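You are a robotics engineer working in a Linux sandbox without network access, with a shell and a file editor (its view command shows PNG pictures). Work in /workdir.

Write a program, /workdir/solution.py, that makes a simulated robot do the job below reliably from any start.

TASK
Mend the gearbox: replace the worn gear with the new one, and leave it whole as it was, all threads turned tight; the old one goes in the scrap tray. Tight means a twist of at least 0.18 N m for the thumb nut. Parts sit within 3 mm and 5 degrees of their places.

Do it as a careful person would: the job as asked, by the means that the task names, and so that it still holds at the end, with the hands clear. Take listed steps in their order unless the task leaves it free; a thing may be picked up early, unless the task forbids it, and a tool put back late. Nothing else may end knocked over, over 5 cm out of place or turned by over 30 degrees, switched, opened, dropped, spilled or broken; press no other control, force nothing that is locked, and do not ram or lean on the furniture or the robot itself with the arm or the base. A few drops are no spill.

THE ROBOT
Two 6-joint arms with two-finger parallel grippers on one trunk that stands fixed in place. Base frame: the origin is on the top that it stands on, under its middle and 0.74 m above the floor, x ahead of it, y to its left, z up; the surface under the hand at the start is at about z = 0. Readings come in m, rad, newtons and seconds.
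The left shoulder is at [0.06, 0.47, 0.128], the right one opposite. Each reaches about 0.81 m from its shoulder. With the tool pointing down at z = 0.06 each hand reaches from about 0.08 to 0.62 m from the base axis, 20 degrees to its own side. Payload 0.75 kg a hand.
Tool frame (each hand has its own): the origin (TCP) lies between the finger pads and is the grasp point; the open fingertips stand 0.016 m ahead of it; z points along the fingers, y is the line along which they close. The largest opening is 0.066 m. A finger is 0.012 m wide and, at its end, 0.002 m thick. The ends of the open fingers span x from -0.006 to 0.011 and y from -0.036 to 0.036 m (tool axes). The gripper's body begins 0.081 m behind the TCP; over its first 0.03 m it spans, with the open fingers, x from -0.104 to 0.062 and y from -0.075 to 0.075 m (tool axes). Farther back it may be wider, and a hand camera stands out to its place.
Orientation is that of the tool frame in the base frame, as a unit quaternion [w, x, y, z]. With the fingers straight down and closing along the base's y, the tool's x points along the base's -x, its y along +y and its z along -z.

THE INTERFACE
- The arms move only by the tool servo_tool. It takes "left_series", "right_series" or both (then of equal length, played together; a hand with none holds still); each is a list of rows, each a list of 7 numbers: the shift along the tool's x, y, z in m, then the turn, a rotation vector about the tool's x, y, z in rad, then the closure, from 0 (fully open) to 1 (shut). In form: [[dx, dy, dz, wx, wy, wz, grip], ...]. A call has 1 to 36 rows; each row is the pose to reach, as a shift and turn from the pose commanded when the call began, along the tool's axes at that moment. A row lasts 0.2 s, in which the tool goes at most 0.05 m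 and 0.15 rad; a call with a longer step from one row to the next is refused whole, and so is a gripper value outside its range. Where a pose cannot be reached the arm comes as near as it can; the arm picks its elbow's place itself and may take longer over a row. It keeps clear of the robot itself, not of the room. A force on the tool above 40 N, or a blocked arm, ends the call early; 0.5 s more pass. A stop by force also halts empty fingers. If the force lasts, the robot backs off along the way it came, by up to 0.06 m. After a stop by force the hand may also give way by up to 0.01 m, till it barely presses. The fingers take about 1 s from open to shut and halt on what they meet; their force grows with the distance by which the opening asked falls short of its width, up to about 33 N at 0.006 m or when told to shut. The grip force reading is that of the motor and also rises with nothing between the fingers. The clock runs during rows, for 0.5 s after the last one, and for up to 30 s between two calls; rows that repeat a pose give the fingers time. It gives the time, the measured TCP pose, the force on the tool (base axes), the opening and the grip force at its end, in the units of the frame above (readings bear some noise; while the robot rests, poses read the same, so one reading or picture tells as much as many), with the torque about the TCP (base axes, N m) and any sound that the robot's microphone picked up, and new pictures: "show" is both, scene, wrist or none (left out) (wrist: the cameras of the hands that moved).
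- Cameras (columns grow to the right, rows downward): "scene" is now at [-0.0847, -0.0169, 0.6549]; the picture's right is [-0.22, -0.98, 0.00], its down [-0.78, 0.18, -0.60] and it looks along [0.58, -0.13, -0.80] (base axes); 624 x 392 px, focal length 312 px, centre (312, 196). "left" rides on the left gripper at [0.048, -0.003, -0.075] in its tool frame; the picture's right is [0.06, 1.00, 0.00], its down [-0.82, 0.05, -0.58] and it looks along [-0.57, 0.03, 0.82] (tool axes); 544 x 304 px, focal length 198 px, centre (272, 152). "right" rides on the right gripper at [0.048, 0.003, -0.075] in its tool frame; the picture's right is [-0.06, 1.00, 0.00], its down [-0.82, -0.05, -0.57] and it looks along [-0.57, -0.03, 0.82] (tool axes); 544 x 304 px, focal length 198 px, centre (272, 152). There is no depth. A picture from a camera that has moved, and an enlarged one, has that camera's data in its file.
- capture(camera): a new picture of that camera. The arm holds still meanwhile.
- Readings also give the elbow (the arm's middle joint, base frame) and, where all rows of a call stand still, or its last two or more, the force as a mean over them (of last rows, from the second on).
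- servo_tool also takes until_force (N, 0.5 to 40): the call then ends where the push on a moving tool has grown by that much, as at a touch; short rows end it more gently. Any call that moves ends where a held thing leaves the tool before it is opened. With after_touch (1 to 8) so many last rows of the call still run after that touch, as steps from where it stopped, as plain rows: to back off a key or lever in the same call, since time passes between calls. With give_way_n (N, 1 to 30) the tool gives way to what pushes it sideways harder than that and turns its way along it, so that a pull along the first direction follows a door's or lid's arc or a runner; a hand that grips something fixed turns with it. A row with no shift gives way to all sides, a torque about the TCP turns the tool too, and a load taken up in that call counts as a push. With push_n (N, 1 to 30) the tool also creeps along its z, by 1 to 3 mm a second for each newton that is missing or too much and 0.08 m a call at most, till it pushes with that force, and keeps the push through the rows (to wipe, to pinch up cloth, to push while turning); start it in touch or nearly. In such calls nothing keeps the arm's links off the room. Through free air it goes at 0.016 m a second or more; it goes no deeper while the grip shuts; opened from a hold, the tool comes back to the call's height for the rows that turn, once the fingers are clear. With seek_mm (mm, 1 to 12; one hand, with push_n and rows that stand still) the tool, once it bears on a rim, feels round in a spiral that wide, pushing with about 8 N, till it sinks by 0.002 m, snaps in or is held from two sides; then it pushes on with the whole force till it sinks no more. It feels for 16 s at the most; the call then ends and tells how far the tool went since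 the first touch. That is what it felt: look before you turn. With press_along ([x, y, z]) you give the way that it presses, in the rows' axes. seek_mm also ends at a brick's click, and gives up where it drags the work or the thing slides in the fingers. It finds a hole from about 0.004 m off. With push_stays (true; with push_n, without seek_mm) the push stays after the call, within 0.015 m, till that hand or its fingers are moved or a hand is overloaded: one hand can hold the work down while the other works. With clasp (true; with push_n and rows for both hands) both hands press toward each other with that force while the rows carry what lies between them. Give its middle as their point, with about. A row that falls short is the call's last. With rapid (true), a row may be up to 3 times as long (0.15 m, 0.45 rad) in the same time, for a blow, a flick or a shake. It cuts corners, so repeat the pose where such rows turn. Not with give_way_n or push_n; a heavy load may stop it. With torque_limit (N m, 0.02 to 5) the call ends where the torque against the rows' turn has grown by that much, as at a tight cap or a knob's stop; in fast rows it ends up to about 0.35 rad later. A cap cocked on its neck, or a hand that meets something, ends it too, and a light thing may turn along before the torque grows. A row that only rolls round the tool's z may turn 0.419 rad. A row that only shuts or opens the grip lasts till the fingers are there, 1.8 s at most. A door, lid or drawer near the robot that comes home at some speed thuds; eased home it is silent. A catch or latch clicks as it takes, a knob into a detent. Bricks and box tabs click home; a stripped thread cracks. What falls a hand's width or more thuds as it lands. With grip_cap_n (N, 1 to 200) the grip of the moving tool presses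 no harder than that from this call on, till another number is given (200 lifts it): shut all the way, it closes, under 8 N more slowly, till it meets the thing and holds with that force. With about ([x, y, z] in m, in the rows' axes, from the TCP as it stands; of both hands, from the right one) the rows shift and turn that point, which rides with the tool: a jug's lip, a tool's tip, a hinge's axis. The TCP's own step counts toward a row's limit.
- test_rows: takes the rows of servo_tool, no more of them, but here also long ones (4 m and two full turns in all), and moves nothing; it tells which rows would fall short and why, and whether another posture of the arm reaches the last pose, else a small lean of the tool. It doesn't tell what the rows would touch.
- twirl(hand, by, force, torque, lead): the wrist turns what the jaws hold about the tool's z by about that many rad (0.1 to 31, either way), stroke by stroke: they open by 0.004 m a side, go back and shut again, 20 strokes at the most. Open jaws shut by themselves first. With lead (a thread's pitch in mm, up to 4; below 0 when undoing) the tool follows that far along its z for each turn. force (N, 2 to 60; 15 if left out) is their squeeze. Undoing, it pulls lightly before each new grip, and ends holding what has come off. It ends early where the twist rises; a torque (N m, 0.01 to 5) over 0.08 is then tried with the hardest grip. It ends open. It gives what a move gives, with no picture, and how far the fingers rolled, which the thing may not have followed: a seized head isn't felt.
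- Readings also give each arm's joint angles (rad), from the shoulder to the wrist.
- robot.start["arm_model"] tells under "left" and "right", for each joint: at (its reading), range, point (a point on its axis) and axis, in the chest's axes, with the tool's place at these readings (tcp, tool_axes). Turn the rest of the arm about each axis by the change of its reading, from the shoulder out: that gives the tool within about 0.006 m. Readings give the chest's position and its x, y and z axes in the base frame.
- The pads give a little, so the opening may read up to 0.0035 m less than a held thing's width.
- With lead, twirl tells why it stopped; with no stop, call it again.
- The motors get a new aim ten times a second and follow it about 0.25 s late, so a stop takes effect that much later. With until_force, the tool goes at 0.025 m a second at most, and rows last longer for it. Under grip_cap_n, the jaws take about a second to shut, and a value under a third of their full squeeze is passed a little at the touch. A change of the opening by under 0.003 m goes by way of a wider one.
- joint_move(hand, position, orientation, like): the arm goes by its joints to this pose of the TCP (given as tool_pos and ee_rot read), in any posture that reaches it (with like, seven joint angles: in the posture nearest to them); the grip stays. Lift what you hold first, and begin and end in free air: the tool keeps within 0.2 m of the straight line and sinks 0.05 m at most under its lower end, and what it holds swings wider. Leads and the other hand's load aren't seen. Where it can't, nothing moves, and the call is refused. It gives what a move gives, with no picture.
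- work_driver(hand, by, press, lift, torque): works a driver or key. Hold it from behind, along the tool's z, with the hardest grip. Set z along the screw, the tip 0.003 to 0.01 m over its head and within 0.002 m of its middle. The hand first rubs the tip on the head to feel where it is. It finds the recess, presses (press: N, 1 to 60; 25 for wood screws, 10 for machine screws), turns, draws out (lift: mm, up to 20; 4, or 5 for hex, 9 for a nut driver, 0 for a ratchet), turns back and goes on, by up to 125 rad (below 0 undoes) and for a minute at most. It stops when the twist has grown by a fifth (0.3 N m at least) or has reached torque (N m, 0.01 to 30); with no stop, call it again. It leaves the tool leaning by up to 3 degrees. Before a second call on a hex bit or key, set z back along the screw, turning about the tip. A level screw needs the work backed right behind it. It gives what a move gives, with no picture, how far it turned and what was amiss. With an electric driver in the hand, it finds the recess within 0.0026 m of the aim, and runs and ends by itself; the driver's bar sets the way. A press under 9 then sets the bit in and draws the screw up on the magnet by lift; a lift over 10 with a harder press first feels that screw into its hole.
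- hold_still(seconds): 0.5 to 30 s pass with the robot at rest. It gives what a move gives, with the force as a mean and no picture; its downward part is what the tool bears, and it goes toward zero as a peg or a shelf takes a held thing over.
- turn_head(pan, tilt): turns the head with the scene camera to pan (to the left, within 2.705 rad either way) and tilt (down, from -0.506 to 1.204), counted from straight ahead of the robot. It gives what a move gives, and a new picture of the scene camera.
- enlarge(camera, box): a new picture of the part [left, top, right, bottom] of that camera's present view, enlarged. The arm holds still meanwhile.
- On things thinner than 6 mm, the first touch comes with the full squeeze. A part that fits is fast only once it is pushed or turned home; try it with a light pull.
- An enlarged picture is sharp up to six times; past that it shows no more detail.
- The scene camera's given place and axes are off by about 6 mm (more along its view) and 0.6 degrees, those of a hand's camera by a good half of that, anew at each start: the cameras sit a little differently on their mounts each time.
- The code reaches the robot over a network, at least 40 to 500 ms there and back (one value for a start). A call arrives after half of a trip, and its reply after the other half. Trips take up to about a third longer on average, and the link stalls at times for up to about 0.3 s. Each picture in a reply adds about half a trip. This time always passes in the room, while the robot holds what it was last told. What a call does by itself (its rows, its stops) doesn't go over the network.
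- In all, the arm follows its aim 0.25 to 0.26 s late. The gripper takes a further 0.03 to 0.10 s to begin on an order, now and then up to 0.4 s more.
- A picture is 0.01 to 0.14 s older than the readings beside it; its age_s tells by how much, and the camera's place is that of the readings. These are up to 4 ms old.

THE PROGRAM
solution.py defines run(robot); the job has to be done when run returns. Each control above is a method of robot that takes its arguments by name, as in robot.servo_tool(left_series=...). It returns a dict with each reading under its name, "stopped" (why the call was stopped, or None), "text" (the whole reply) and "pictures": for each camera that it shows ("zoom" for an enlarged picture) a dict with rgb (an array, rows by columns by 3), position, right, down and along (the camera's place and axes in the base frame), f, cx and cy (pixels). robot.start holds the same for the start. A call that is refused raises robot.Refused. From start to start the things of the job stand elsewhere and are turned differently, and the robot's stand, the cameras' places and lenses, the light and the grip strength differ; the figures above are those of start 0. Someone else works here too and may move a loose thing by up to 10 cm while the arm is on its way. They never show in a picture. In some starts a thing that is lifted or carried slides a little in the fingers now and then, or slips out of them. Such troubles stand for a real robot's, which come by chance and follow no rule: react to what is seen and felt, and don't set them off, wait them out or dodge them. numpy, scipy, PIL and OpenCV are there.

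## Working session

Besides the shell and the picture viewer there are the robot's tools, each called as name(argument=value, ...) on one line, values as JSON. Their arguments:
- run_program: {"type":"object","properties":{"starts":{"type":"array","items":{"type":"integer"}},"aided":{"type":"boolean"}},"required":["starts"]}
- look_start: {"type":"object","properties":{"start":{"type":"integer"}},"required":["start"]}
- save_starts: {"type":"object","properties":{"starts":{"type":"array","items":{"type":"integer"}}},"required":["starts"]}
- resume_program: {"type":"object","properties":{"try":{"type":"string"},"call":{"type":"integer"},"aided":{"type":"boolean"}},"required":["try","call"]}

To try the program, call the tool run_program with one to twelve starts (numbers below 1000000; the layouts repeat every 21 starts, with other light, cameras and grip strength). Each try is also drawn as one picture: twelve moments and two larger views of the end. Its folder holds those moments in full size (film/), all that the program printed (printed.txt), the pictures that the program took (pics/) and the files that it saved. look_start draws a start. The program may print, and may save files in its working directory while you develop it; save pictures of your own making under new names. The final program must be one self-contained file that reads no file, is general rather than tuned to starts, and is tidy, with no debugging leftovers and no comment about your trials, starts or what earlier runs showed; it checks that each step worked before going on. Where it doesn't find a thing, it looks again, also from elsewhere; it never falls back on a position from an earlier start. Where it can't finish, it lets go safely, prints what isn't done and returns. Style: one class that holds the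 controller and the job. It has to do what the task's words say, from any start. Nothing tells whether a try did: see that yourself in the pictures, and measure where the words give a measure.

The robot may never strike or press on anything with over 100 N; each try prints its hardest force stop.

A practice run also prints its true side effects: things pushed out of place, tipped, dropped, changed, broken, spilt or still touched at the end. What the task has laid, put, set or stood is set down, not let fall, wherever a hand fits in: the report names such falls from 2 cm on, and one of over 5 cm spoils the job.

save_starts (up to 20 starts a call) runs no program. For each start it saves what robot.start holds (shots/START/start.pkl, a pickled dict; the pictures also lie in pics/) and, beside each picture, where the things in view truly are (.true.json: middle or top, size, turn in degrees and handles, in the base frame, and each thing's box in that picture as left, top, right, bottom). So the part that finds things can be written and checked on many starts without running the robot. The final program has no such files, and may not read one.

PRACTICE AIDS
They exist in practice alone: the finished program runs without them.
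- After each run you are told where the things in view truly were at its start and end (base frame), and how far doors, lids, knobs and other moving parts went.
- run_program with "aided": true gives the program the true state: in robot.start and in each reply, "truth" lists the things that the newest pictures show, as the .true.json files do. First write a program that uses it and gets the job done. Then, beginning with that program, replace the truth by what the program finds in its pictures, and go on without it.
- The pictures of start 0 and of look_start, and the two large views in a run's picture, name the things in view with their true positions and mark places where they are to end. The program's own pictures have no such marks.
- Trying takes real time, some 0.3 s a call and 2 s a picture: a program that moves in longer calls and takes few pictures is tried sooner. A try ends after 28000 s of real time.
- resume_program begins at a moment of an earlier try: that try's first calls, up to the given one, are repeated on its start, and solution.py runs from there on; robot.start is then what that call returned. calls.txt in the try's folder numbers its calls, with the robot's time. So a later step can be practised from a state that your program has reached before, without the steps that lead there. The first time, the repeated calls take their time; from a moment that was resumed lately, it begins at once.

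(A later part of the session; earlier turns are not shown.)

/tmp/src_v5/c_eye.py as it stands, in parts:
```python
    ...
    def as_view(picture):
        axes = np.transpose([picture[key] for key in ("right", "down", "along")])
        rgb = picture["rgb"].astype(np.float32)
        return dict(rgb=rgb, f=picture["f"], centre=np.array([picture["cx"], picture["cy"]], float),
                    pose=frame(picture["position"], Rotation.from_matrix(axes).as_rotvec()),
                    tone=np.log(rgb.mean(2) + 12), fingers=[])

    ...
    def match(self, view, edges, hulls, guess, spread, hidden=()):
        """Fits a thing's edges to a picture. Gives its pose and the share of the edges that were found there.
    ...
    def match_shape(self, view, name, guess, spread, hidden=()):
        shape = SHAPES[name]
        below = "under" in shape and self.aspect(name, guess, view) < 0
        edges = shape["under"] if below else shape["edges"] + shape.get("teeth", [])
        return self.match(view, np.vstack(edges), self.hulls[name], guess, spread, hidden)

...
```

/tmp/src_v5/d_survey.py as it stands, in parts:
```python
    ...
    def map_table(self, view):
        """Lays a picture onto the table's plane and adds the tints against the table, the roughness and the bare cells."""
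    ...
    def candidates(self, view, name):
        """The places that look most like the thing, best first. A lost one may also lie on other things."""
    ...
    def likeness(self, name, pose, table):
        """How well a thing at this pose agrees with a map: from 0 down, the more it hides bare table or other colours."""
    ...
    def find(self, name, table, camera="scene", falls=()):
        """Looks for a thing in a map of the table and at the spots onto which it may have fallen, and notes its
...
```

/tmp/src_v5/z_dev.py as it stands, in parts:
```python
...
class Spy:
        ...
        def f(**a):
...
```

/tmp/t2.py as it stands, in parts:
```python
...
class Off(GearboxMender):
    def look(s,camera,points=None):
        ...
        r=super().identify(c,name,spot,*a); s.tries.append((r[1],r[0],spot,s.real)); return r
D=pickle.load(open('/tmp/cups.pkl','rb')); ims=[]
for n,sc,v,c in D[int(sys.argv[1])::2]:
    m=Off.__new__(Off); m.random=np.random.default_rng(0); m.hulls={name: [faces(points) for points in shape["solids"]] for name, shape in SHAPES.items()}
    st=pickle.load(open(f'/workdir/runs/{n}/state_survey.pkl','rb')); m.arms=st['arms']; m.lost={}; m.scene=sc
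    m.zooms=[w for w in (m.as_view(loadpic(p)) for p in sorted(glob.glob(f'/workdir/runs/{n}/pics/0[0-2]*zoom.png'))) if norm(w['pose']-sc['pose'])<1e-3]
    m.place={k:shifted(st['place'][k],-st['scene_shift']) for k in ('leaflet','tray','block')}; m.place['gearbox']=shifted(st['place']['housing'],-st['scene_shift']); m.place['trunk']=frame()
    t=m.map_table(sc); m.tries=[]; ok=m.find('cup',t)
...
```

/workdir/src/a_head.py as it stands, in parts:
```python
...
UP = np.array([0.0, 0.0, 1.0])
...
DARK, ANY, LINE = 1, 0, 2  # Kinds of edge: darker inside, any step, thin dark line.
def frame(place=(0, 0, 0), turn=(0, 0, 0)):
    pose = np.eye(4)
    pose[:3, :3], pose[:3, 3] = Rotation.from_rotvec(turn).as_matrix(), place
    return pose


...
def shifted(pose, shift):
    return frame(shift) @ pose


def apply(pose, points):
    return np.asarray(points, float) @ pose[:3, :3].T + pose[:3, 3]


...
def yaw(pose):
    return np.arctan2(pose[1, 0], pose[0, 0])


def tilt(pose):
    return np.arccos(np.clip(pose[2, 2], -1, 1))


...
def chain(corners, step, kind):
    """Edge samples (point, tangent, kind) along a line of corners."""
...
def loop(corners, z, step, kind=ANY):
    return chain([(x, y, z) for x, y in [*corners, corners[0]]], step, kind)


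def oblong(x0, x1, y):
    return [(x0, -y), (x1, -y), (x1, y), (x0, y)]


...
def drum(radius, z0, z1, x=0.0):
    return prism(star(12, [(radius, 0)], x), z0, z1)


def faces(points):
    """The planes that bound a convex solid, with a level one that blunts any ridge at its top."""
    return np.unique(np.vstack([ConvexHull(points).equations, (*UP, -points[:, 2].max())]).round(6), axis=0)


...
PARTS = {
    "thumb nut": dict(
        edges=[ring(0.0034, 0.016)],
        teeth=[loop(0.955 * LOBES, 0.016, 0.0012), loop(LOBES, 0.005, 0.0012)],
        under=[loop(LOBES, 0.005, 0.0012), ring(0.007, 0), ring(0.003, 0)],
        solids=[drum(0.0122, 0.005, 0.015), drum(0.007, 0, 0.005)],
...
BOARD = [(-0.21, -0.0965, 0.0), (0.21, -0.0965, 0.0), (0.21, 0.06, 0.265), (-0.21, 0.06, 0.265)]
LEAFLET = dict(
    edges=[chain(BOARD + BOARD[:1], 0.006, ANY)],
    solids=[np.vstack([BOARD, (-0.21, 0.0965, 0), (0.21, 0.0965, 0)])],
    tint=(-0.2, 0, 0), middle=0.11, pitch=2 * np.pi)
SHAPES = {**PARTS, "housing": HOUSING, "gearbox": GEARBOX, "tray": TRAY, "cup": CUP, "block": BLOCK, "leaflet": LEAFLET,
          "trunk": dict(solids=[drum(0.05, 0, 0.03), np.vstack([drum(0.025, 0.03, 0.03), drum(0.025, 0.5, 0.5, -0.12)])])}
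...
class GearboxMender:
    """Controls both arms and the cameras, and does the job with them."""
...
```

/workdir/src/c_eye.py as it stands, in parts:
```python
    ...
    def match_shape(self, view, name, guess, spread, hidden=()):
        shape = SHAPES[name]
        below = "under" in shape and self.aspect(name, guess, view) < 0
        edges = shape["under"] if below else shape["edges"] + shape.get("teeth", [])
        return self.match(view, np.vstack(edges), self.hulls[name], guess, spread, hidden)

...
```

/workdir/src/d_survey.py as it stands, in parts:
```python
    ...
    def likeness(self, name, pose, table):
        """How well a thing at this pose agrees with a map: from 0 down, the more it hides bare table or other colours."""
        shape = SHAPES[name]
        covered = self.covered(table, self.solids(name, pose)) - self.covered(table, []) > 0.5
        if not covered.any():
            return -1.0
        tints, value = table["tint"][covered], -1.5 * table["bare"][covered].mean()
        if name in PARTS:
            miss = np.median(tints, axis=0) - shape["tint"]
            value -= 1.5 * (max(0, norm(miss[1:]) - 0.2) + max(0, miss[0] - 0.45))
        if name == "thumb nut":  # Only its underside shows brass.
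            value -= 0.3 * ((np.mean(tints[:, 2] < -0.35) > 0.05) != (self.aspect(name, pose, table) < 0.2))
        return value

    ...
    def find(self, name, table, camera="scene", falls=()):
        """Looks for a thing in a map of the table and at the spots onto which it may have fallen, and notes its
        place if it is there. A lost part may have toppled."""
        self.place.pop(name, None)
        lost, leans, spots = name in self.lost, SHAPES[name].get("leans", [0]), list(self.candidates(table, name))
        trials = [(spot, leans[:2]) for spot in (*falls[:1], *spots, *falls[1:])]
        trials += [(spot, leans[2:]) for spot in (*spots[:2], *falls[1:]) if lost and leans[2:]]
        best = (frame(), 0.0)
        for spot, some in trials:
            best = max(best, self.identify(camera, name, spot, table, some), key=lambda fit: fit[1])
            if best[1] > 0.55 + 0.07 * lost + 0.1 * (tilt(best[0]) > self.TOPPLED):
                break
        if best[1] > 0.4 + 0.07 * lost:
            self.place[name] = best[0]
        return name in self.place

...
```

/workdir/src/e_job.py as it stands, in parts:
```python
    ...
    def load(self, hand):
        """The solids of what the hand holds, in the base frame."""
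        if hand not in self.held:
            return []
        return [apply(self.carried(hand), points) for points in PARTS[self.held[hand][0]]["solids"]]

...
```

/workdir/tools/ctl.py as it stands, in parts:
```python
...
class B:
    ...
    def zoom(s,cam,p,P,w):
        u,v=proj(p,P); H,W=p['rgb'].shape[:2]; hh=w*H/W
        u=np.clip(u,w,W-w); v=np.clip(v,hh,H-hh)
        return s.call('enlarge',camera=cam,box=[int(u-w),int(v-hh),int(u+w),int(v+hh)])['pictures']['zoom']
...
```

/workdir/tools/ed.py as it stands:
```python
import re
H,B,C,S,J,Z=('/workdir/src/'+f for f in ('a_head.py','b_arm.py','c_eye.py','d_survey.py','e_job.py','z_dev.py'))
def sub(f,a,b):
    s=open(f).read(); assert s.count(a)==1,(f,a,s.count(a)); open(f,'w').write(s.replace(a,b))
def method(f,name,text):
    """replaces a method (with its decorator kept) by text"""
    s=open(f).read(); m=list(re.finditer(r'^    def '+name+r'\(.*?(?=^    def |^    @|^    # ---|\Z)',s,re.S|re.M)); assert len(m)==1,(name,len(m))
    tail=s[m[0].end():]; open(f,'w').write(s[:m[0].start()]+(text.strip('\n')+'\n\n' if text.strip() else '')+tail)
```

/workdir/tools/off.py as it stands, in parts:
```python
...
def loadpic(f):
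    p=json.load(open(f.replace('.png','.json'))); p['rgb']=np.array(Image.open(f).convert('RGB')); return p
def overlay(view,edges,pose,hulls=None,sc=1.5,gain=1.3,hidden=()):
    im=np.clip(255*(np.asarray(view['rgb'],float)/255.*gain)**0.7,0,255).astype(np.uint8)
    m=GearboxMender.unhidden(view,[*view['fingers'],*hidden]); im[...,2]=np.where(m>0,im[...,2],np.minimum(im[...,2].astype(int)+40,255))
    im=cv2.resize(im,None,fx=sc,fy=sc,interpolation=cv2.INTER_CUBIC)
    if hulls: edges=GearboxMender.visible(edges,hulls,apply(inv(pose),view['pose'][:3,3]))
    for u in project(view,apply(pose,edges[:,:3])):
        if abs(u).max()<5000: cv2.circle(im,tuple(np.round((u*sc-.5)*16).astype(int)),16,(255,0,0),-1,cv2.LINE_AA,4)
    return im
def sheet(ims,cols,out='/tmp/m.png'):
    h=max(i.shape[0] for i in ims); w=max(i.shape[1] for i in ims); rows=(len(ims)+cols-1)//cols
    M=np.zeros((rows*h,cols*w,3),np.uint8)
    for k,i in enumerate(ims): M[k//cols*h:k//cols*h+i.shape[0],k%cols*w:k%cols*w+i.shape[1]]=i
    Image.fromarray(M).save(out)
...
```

View /tmp/m.png

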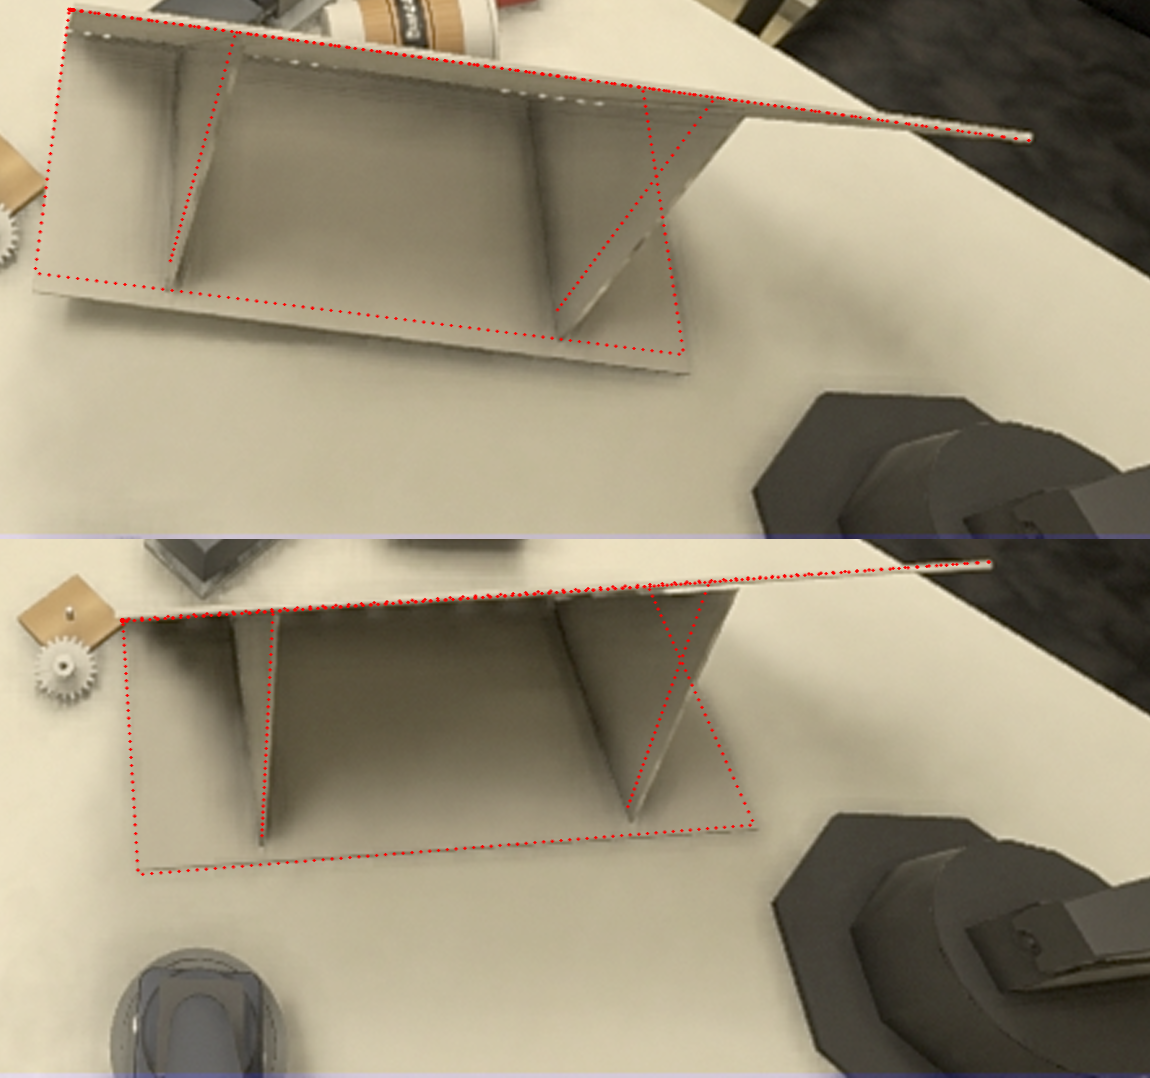

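```bash
cd /workdir; cat > /tmp/e6.py <<'E'
exec(open('/workdir/tools/ed.py').read())
sub(H,'''    edges=[chain(BOARD + BOARD[:1], 0.006, ANY)],
    solids=[np.vstack([BOARD, (-0.21, 0.0965, 0), (0.21, 0.0965, 0)])],
    tint=(-0.2, 0, 0), middle=0.11, pitch=2 * np.pi)''','''    edges=[chain(BOARD + BOARD[:1], 0.008, ANY), loop(oblong(-0.21, 0.21, 0.0965), 0, 0.012)]
    + [chain([(x, 0.088, 0.002), (x, 0.032, 0.212)], 0.006, ANY) for x in (-0.126, 0.126)],
    solids=[np.vstack([BOARD, (-0.21, 0.0965, 0), (0.21, 0.0965, 0)])],
    walls=[np.vstack([BOARD, np.add(BOARD, (0, 0.002, 0))])],
    tint=(-0.2, 0, 0), middle=0.11, pitch=2 * np.pi, leans=(0, 0.16))''')
sub(C,'''        return self.match(view, np.vstack(edges), self.hulls[name], guess, spread, hidden)''','''        hulls = [faces(points) for points in shape["walls"]] if "walls" in shape else self.hulls[name]
        return self.match(view, np.vstack(edges), hulls, guess, spread, hidden)''')
E
python3 /tmp/e6.py; cat > /tmp/t3.py <<'E'
exec(open('/tmp/t2.py').read().split("D=pickle")[0])
D=[(n,sc,None) for n,sc,v,c in pickle.load(open('/tmp/cups.pkl','rb'))]
D=[('033_start2',GearboxMender.as_view(loadpic(f'/workdir/runs/033_start2/pics/{k}_scene.png')),k) for k in ('009','046','027','226','245','186')]+D
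D=D[int(sys.argv[1])::2][:int(sys.argv[2])]; ims=[]
for n,sc,k in D:
    m=Off.__new__(Off); m.random=np.random.default_rng(0); m.hulls={name: [faces(points) for points in shape["solids"]] for name, shape in SHAPES.items()}
    st=pickle.load(open(f'/workdir/runs/{n}/state_survey.pkl','rb')); m.arms=st['arms']; m.lost={}; m.scene=sc
    fs=sorted(glob.glob(f'/workdir/runs/{n}/pics/0[0-2]*zoom.png')) if k in (None,'009') else sorted(glob.glob(f'/workdir/runs/{n}/pics/04[7-9]*zoom.png')) if k=='046' else []
    m.zooms=[w for w in (m.as_view(loadpic(p)) for p in fs) if norm(w['pose']-sc['pose'])<1e-3]
    m.place={'trunk':frame()}; t0=time.time()
    t=m.map_table(sc); m.tries=[]; ok=m.find('leaflet',t); old=shifted(st['place']['leaflet'],-st['scene_shift'])
    print(n,k,ok,round(time.time()-t0),[(round(float(x[0]),2),tuple((apply(x[1],(0,0,.1325))*1e3 if k else (x[1]-old)[:3,3]*1e3).astype(int).tolist()),round(np.degrees(yaw(x[1]))),round(np.degrees(tilt(x[1]))),tuple((x[2][:2]*1e3).astype(int).tolist())) for x in m.tries],flush=True)
E
python3 /tmp/t3.py 0 6 > /tmp/o0 & python3 /tmp/t3.py 1 6 > /tmp/o1; wait; cat /tmp/o0 /tmp/o1
```

```text
Still running in the background as job /tmp/bash_jobs.1000/dca820012fdb (pid 9625).
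```

```bash
cat /tmp/o0 /tmp/o1; kill -- -$(cat /tmp/bash_jobs.1000/dca820012fdb/pid)
```

```text
033_start2 009 True 183 [(0.45, (260, -168, 164), 88, 8, (177, -45)), (0.43, (258, -169, 168), 88, 9, (388, -152)), (0.43, (259, -169, 166), 88, 8, (182, -282)), (0.21, (477, -342, 158), -100, 4, (393, -388))]
033_start2 027 False 180 [(-0.07, (258, -167, 162), 88, 8, (291, -44)), (-0.05, (255, -167, 167), 88, 9, (188, -257)), (0.11, (487, -403, 160), -46, 8, (424, -240)), (-0.44, (106, -202, 133), 85, 7, (54, -60))]
033_start2 245 False 184 [(0.32, (223, -163, 130), 98, 1, (276, 8)), (0.3, (224, -163, 132), 97, 1, (305, -225)), (0.23, (209, -166, 167), -83, 1, (87, -132)), (0.38, (630, 26, 162), -36, 17, (494, -82))]
025_start0 None True 6 [(0.74, (0, 0, 0), 136, 1, (241, -255))]
026_start19 None True 7 [(0.72, (0, 0, 0), 128, 1, (193, -280))]
026_start27 None True 7 [(0.75, (1, 0, -1), 139, 1, (258, -303))]
033_start2 046 False 183 [(0.34, (222, -161, 133), 98, 0, (313, -117)), (0.24, (214, -79, 129), 97, 0, (170, 70)), (0.21, (212, -150, 149), 95, 5, (273, -350)), (0.18, (220, -163, 134), -83, 1, (79, -147))]
033_start2 226 False 184 [(0.34, (223, -161, 133), 98, 1, (281, -2)), (0.34, (222, -161, 133), 98, 1, (310, -237)), (0.19, (214, -161, 147), 97, 1, (92, -144)), (0.22, (593, 43, 162), -20, 18, (499, -94))]
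033_start2 186 False 195 [(0.35, (223, -161, 133), 98, 1, (313, -114)), (0.17, (382, 2, 169), 35, 17, (170, 73)), (0.34, (223, -161, 133), 98, 1, (273, -347)), (0.23, (213, -153, 147), 99, 2, (79, -144))]
025_start34 None True 6 [(0.77, (270, -11, 0), 148, 1, (113, -210))]
026_start26 None True 6 [(0.72, (-2, 0, 9), 133, 1, (203, -223))]
026_start30 None True 6 [(0.81, (0, 0, 0), 135, 1, (138, -217))]
bash: kill: (-9625) - No such process
```

```bash
cd /workdir; grep -o '"name": "leaflet", "centre": [^}]*' shots/13/pics/*scene.true.json | head -1 | cut -c1-140; python3 -c "
import json,glob
print([t for t in json.load(open(glob.glob('shots/13/pics/*scene.true.json')[0]))['things'] if t['name']=='leaflet'])"; grep "identify scene leaflet" runs/025_start34/log.txt; cat > /tmp/e7.py <<'E'
exec(open('/workdir/tools/ed.py').read())
sub(S,'''        covered = self.covered(table, self.solids(name, pose)) - self.covered(table, []) > 0.5
''','''        bodies = [apply(pose, points) for points in shape.get("walls", shape["solids"])]
        covered = self.covered(table, bodies) - self.covered(table, []) > 0.5
''')
E
python3 /tmp/e7.py; (timeout 500 python3 /tmp/t3.py 0 16 > /tmp/o0 & timeout 500 python3 /tmp/t3.py 1 16 > /tmp/o1; wait); cat /tmp/o0 /tmp/o1
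```

```text
"name": "leaflet", "centre": [0.132, -0.245, 0.133], "size": [0.42, 0.193, 0.265], "yaw": 148.0, "tilt": 0, "foot_top_z": [0.0, 0.265], "box
[{'name': 'leaflet', 'centre': [0.132, -0.245, 0.133], 'size': [0.42, 0.193, 0.265], 'yaw': 148.0, 'tilt': 0, 'foot_top_z': [0.0, 0.265], 'box': [340, 208, 476, 392]}]
#10 t12    identify scene leaflet [ -62.38 -177.33] [-142.75 -235.18   -0.63] 25 tilt 0 0.59
033_start2 009 True 46 [(0.77, (259, -169, 166), 88, 8, (177, -45))]
033_start2 027 True 40 [(0.69, (255, -167, 168), 88, 9, (291, -44))]
033_start2 245 True 43 [(0.64, (223, -163, 130), 98, 1, (276, 8))]
025_start0 None True 6 [(0.75, (0, 0, 0), 136, 1, (241, -255))]
026_start19 None True 6 [(0.7, (0, 0, 0), 128, 1, (193, -280))]
026_start27 None True 6 [(0.75, (1, 0, -1), 139, 1, (258, -303))]
027_start19 None True 6 [(0.7, (0, 0, 1), 128, 1, (197, -283))]
028_start1 None True 6 [(0.75, (1, 0, 0), 134, 1, (228, -335))]
028_start17 None True 6 [(0.8, (0, 0, 0), 136, 1, (192, -232))]
029_start59 None True 6 [(0.68, (0, 0, -1), 136, 0, (242, -267))]
030_start42 None True 6 [(0.77, (0, 0, 0), 137, 1, (222, -213))]
030_start59 None True 6 [(0.69, (0, 0, -1), 136, 0, (238, -262))]
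031_start24 None True 6 [(0.7, (-1, 1, 0), 132, 0, (280, -290))]
031_start32 None True 6 [(0.77, (0, 0, 0), 145, 1, (105, -208))]
032_start10 None True 6 [(0.82, (0, 0, 0), 139, 1, (228, -257))]
032_start12 None True 6 [(0.75, (-1, 1, 1), 136, 1, (263, -272))]
033_start2 046 True 46 [(0.59, (221, -162, 136), 97, 1, (313, -117))]
033_start2 226 True 39 [(0.59, (222, -161, 131), 98, 1, (281, -2))]
033_start2 186 True 44 [(0.62, (224, -162, 132), 98, 1, (313, -114))]
025_start34 None True 7 [(0.77, (270, -11, 0), 148, 1, (113, -210))]
026_start26 None True 6 [(0.76, (-2, 0, 9), 133, 1, (203, -223))]
026_start30 None True 6 [(0.81, (0, 0, 0), 135, 1, (138, -217))]
027_start27 None True 6 [(0.76, (0, 0, 0), 139, 1, (260, -305))]
028_start14 None True 6 [(0.73, (0, 0, -1), 156, 1, (177, -242))]
028_start18 None True 6 [(0.81, (0, 0, 0), 146, 1, (235, -298))]
029_start81 None True 6 [(0.84, (0, 0, -1), 146, 2, (225, -285))]
030_start56 None True 45 [(0.6, (36, -110, 4), -23, 5, (225, -288))]
030_start81 None True 6 [(0.7, (0, 0, 0), 146, 2, (238, -308))]
031_start31 None True 43 [(0.82, (0, 0, 1), 139, 1, (210, -238))]
031_start33 None True 43 [(0.63, (-14, 11, 28), 137, 2, (305, -308))]
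032_start11 None True 50 [(0.66, (-1, 5, 3), 146, 1, (167, -253))]
```

```bash
cd /workdir; cat > /tmp/t4.py <<'E'
exec(open('/tmp/t2.py').read().split("D=pickle")[0])
D=[(n,sc) for n,sc,v,c in pickle.load(open('/tmp/cups.pkl','rb')) if n in ('030_start56','031_start33','031_start31','032_start11')]; ims=[]
for n,sc in D:
    m=Off.__new__(Off); m.random=np.random.default_rng(0); m.hulls={name: [faces(points) for points in shape["solids"]] for name, shape in SHAPES.items()}
    st=pickle.load(open(f'/workdir/runs/{n}/state_survey.pkl','rb')); m.arms=st['arms']; m.lost={}; m.scene=sc
    m.zooms=[w for w in (m.as_view(loadpic(p)) for p in sorted(glob.glob(f'/workdir/runs/{n}/pics/0[0-2]*zoom.png'))) if norm(w['pose']-sc['pose'])<1e-3]
    m.place={'trunk':frame()}; t=m.map_table(sc); L=[x for x in json.load(open(glob.glob(f'/workdir/shots/{int(n[9:])%21}/pics/*scene.true.json')[0]))['things'] if x['name']=='leaflet'][0]
    G=frame((*L['centre'][:2],0),np.radians(L['yaw'])*UP); spots=list(m.candidates(t,'leaflet')); v=m.look('scene',drum(1.3*.231+.025,0,.265)+spots[0])
    fits=[m.match_shape(v,'leaflet',G,(.02,.005,.03,.05)) for _ in range(3)]; pose,share=max(fits,key=lambda f:f[1])
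    print(n,L['centre'],L['yaw'],[round(f[1],2) for f in fits],round(m.likeness('leaflet',pose,t),2),[((s-G[:3,3])[:2]*1e3).round() for s in spots],m.real)
    ims.append(overlay(v,np.vstack(LEAFLET['edges']),pose,[faces(LEAFLET['walls'][0])],1.4,1.))
sheet(ims,2)
E
python3 /tmp/t4.py
```

```text
030_start56 [0.173, -0.253, 0.133] 156.0 [np.float64(0.68), np.float64(0.69), np.float64(0.69)] -0.26 [array([ 52., -36.]), array([-141.,  101.]), array([ 224., -199.]), array([ 74., 257.])] False
031_start31 [0.18, -0.236, 0.133] 139.0 [np.float64(0.73), np.float64(0.72), np.float64(0.73)] -0.01 [array([30., -3.]), array([-158.,  140.]), array([109., 220.]), array([ 173., -191.])] True
031_start33 [0.243, -0.26, 0.133] 137.0 [np.float64(0.59), np.float64(0.62), np.float64(0.48)] -0.03 [array([ 62., -49.]), array([-99., 124.]), array([ 89., 267.])] False
032_start11 [0.142, -0.259, 0.133] 145.0 [np.float64(0.63), np.float64(0.72), np.float64(0.72)] -0.07 [array([25.,  5.]), array([ 175., -178.]), array([-158.,  155.]), array([117., 223.])] False
```

View /tmp/m.png

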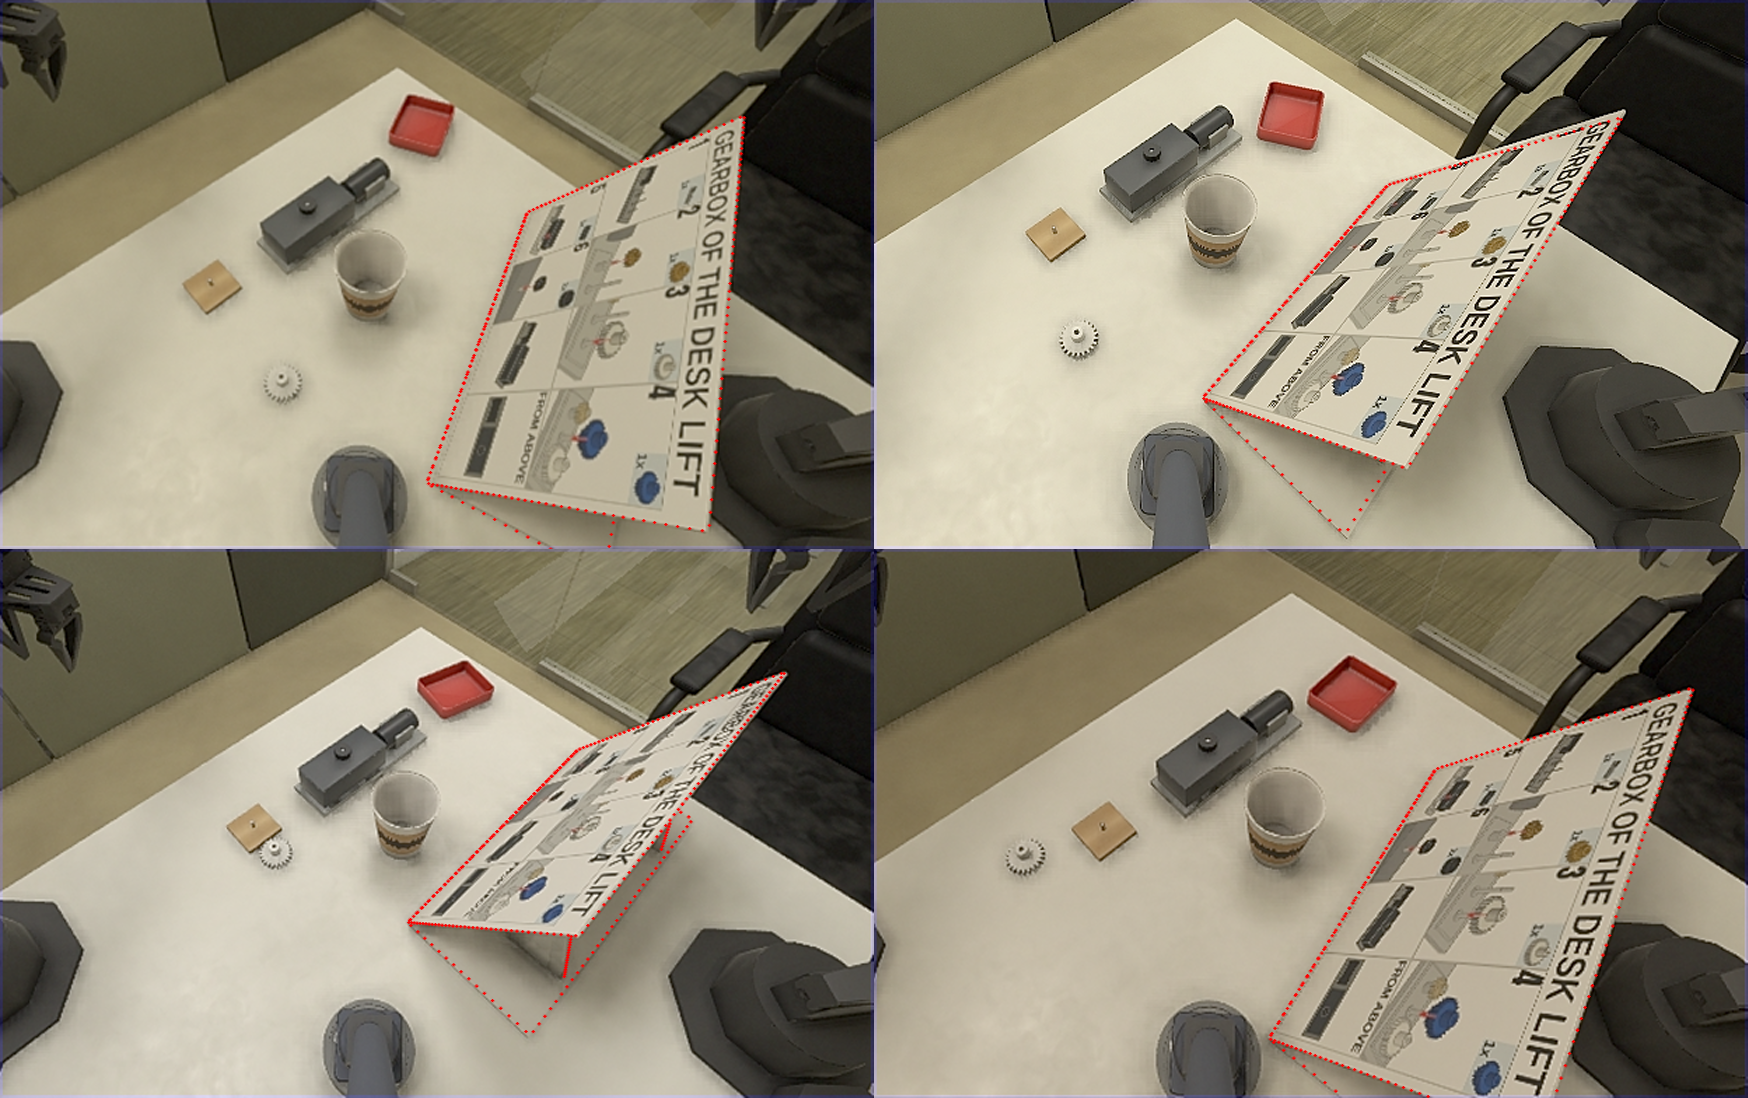

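```bash
cd /workdir; cat > /tmp/e8.py <<'E'
exec(open('/workdir/tools/ed.py').read())
sub(S,'''        tints, value = table["tint"][covered], -1.5 * table["bare"][covered].mean()
''','''        bare = cv2.morphologyEx(table["bare"], cv2.MORPH_OPEN, np.ones((21, 21) if "walls" in shape else (1, 1)))
        tints, value = table["tint"][covered], -1.5 * bare[covered].mean()
''')
sub(S,'''max(0, miss[0] - 0.45))
''','''max(0, miss[0] - 0.45))
        else:
            value -= 8 * max(0, abs(np.vstack(self.solids(name, pose))[:, 2].min()) - 0.012)
''')
sub(S,'''from 0 down, the more it hides bare table or other colours."""''','''from 0 down, the more it hides bare table or other
        colours, or floats."""''')
sub(H,'leans=(0, 0.16))','leans=(0, 0, 0.16))')
sub(S,'''for spot in (*spots[:2], *falls[1:]) if lost and leans[2:]]''','''for spot in (*spots[:2], *falls[1:]) if leans[2:] and (lost or name not in PARTS)]''')
E
python3 /tmp/e8.py; sed -i 's/m.random=np.random.default_rng(0)/m.random=np.random.default_rng(int(sys.argv[3]))/' /tmp/t3.py; (timeout 570 python3 /tmp/t3.py 0 16 1 > /tmp/o0 & timeout 570 python3 /tmp/t3.py 1 16 1 > /tmp/o1; wait); cat /tmp/o0 /tmp/o1
```

```text
033_start2 009 True 88 [(0.41, (276, -185, 133), 84, 2, (177, -45)), (0.44, (273, -183, 131), 83, 2, (388, -152)), (0.51, (279, -175, 131), 84, 3, (182, -282)), (0.21, (499, -358, 130), -96, 1, (393, -388)), (0.74, (258, -169, 168), 88, 9, (177, -45))]
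033_start2 027 True 75 [(0.46, (268, -170, 130), 84, 2, (291, -44)), (0.46, (269, -160, 134), 82, 2, (188, -257)), (0.28, (357, -158, 133), 109, 3, (424, -240)), (0.26, (100, -206, 133), 85, 5, (54, -60)), (0.72, (255, -167, 168), 88, 9, (291, -44))]
033_start2 245 True 10 [(0.75, (220, -164, 131), 97, 1, (276, 8))]
025_start0 None True 5 [(0.75, (0, 0, 0), 136, 1, (241, -255))]
026_start19 None True 6 [(0.82, (0, 0, 0), 128, 1, (193, -280))]
026_start27 None True 6 [(0.77, (0, 0, 0), 139, 1, (258, -303))]
027_start19 None True 6 [(0.83, (0, 0, 0), 128, 1, (197, -283))]
028_start1 None True 6 [(0.76, (0, 0, 0), 134, 1, (228, -335))]
028_start17 None True 6 [(0.81, (0, 0, 0), 136, 1, (192, -232))]
029_start59 None True 5 [(0.8, (0, 0, -1), 136, 0, (242, -267))]
030_start42 None True 5 [(0.75, (-2, 2, 3), 137, 1, (222, -213))]
030_start59 None True 6 [(0.8, (0, 0, -1), 136, 0, (238, -262))]
031_start24 None True 5 [(0.71, (-1, 1, 0), 132, 0, (280, -290))]
031_start32 None True 6 [(0.77, (0, 0, 0), 145, 1, (105, -208))]
032_start10 None True 5 [(0.83, (0, 0, 0), 139, 1, (228, -257))]
032_start12 None True 5 [(0.77, (-1, 1, 1), 136, 1, (263, -272))]
033_start2 046 True 10 [(0.65, (223, -163, 135), 97, 1, (313, -117))]
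033_start2 226 True 11 [(0.69, (221, -161, 129), 97, 2, (281, -2))]
033_start2 186 True 11 [(0.67, (223, -161, 132), 98, 1, (313, -114))]
025_start34 None True 7 [(0.76, (270, -11, 0), 148, 1, (113, -210))]
026_start26 None True 7 [(0.77, (-2, 0, 9), 133, 1, (203, -223))]
026_start30 None True 7 [(0.8, (0, 0, 0), 135, 1, (138, -217))]
027_start27 None True 6 [(0.77, (0, 0, 0), 139, 1, (260, -305))]
028_start14 None True 7 [(0.77, (0, 0, -1), 156, 1, (177, -242))]
028_start18 None True 6 [(0.82, (0, 0, 0), 146, 1, (235, -298))]
029_start81 None True 6 [(0.84, (0, 0, -1), 146, 2, (225, -285))]
030_start56 None True 11 [(0.64, (-2, 11, 4), 156, 1, (225, -288))]
030_start81 None True 6 [(0.81, (0, 0, 0), 146, 2, (238, -308))]
031_start31 None True 6 [(0.73, (1, 0, -10), 139, 0, (210, -238))]
031_start33 None True 6 [(0.66, (0, 0, 0), 137, 2, (305, -308))]
032_start11 None True 6 [(0.73, (0, 0, 0), 146, 2, (167, -253))]
032_start3 None True 11 [(0.64, (0, 1, -2), 132, 1, (261, -293))]
```

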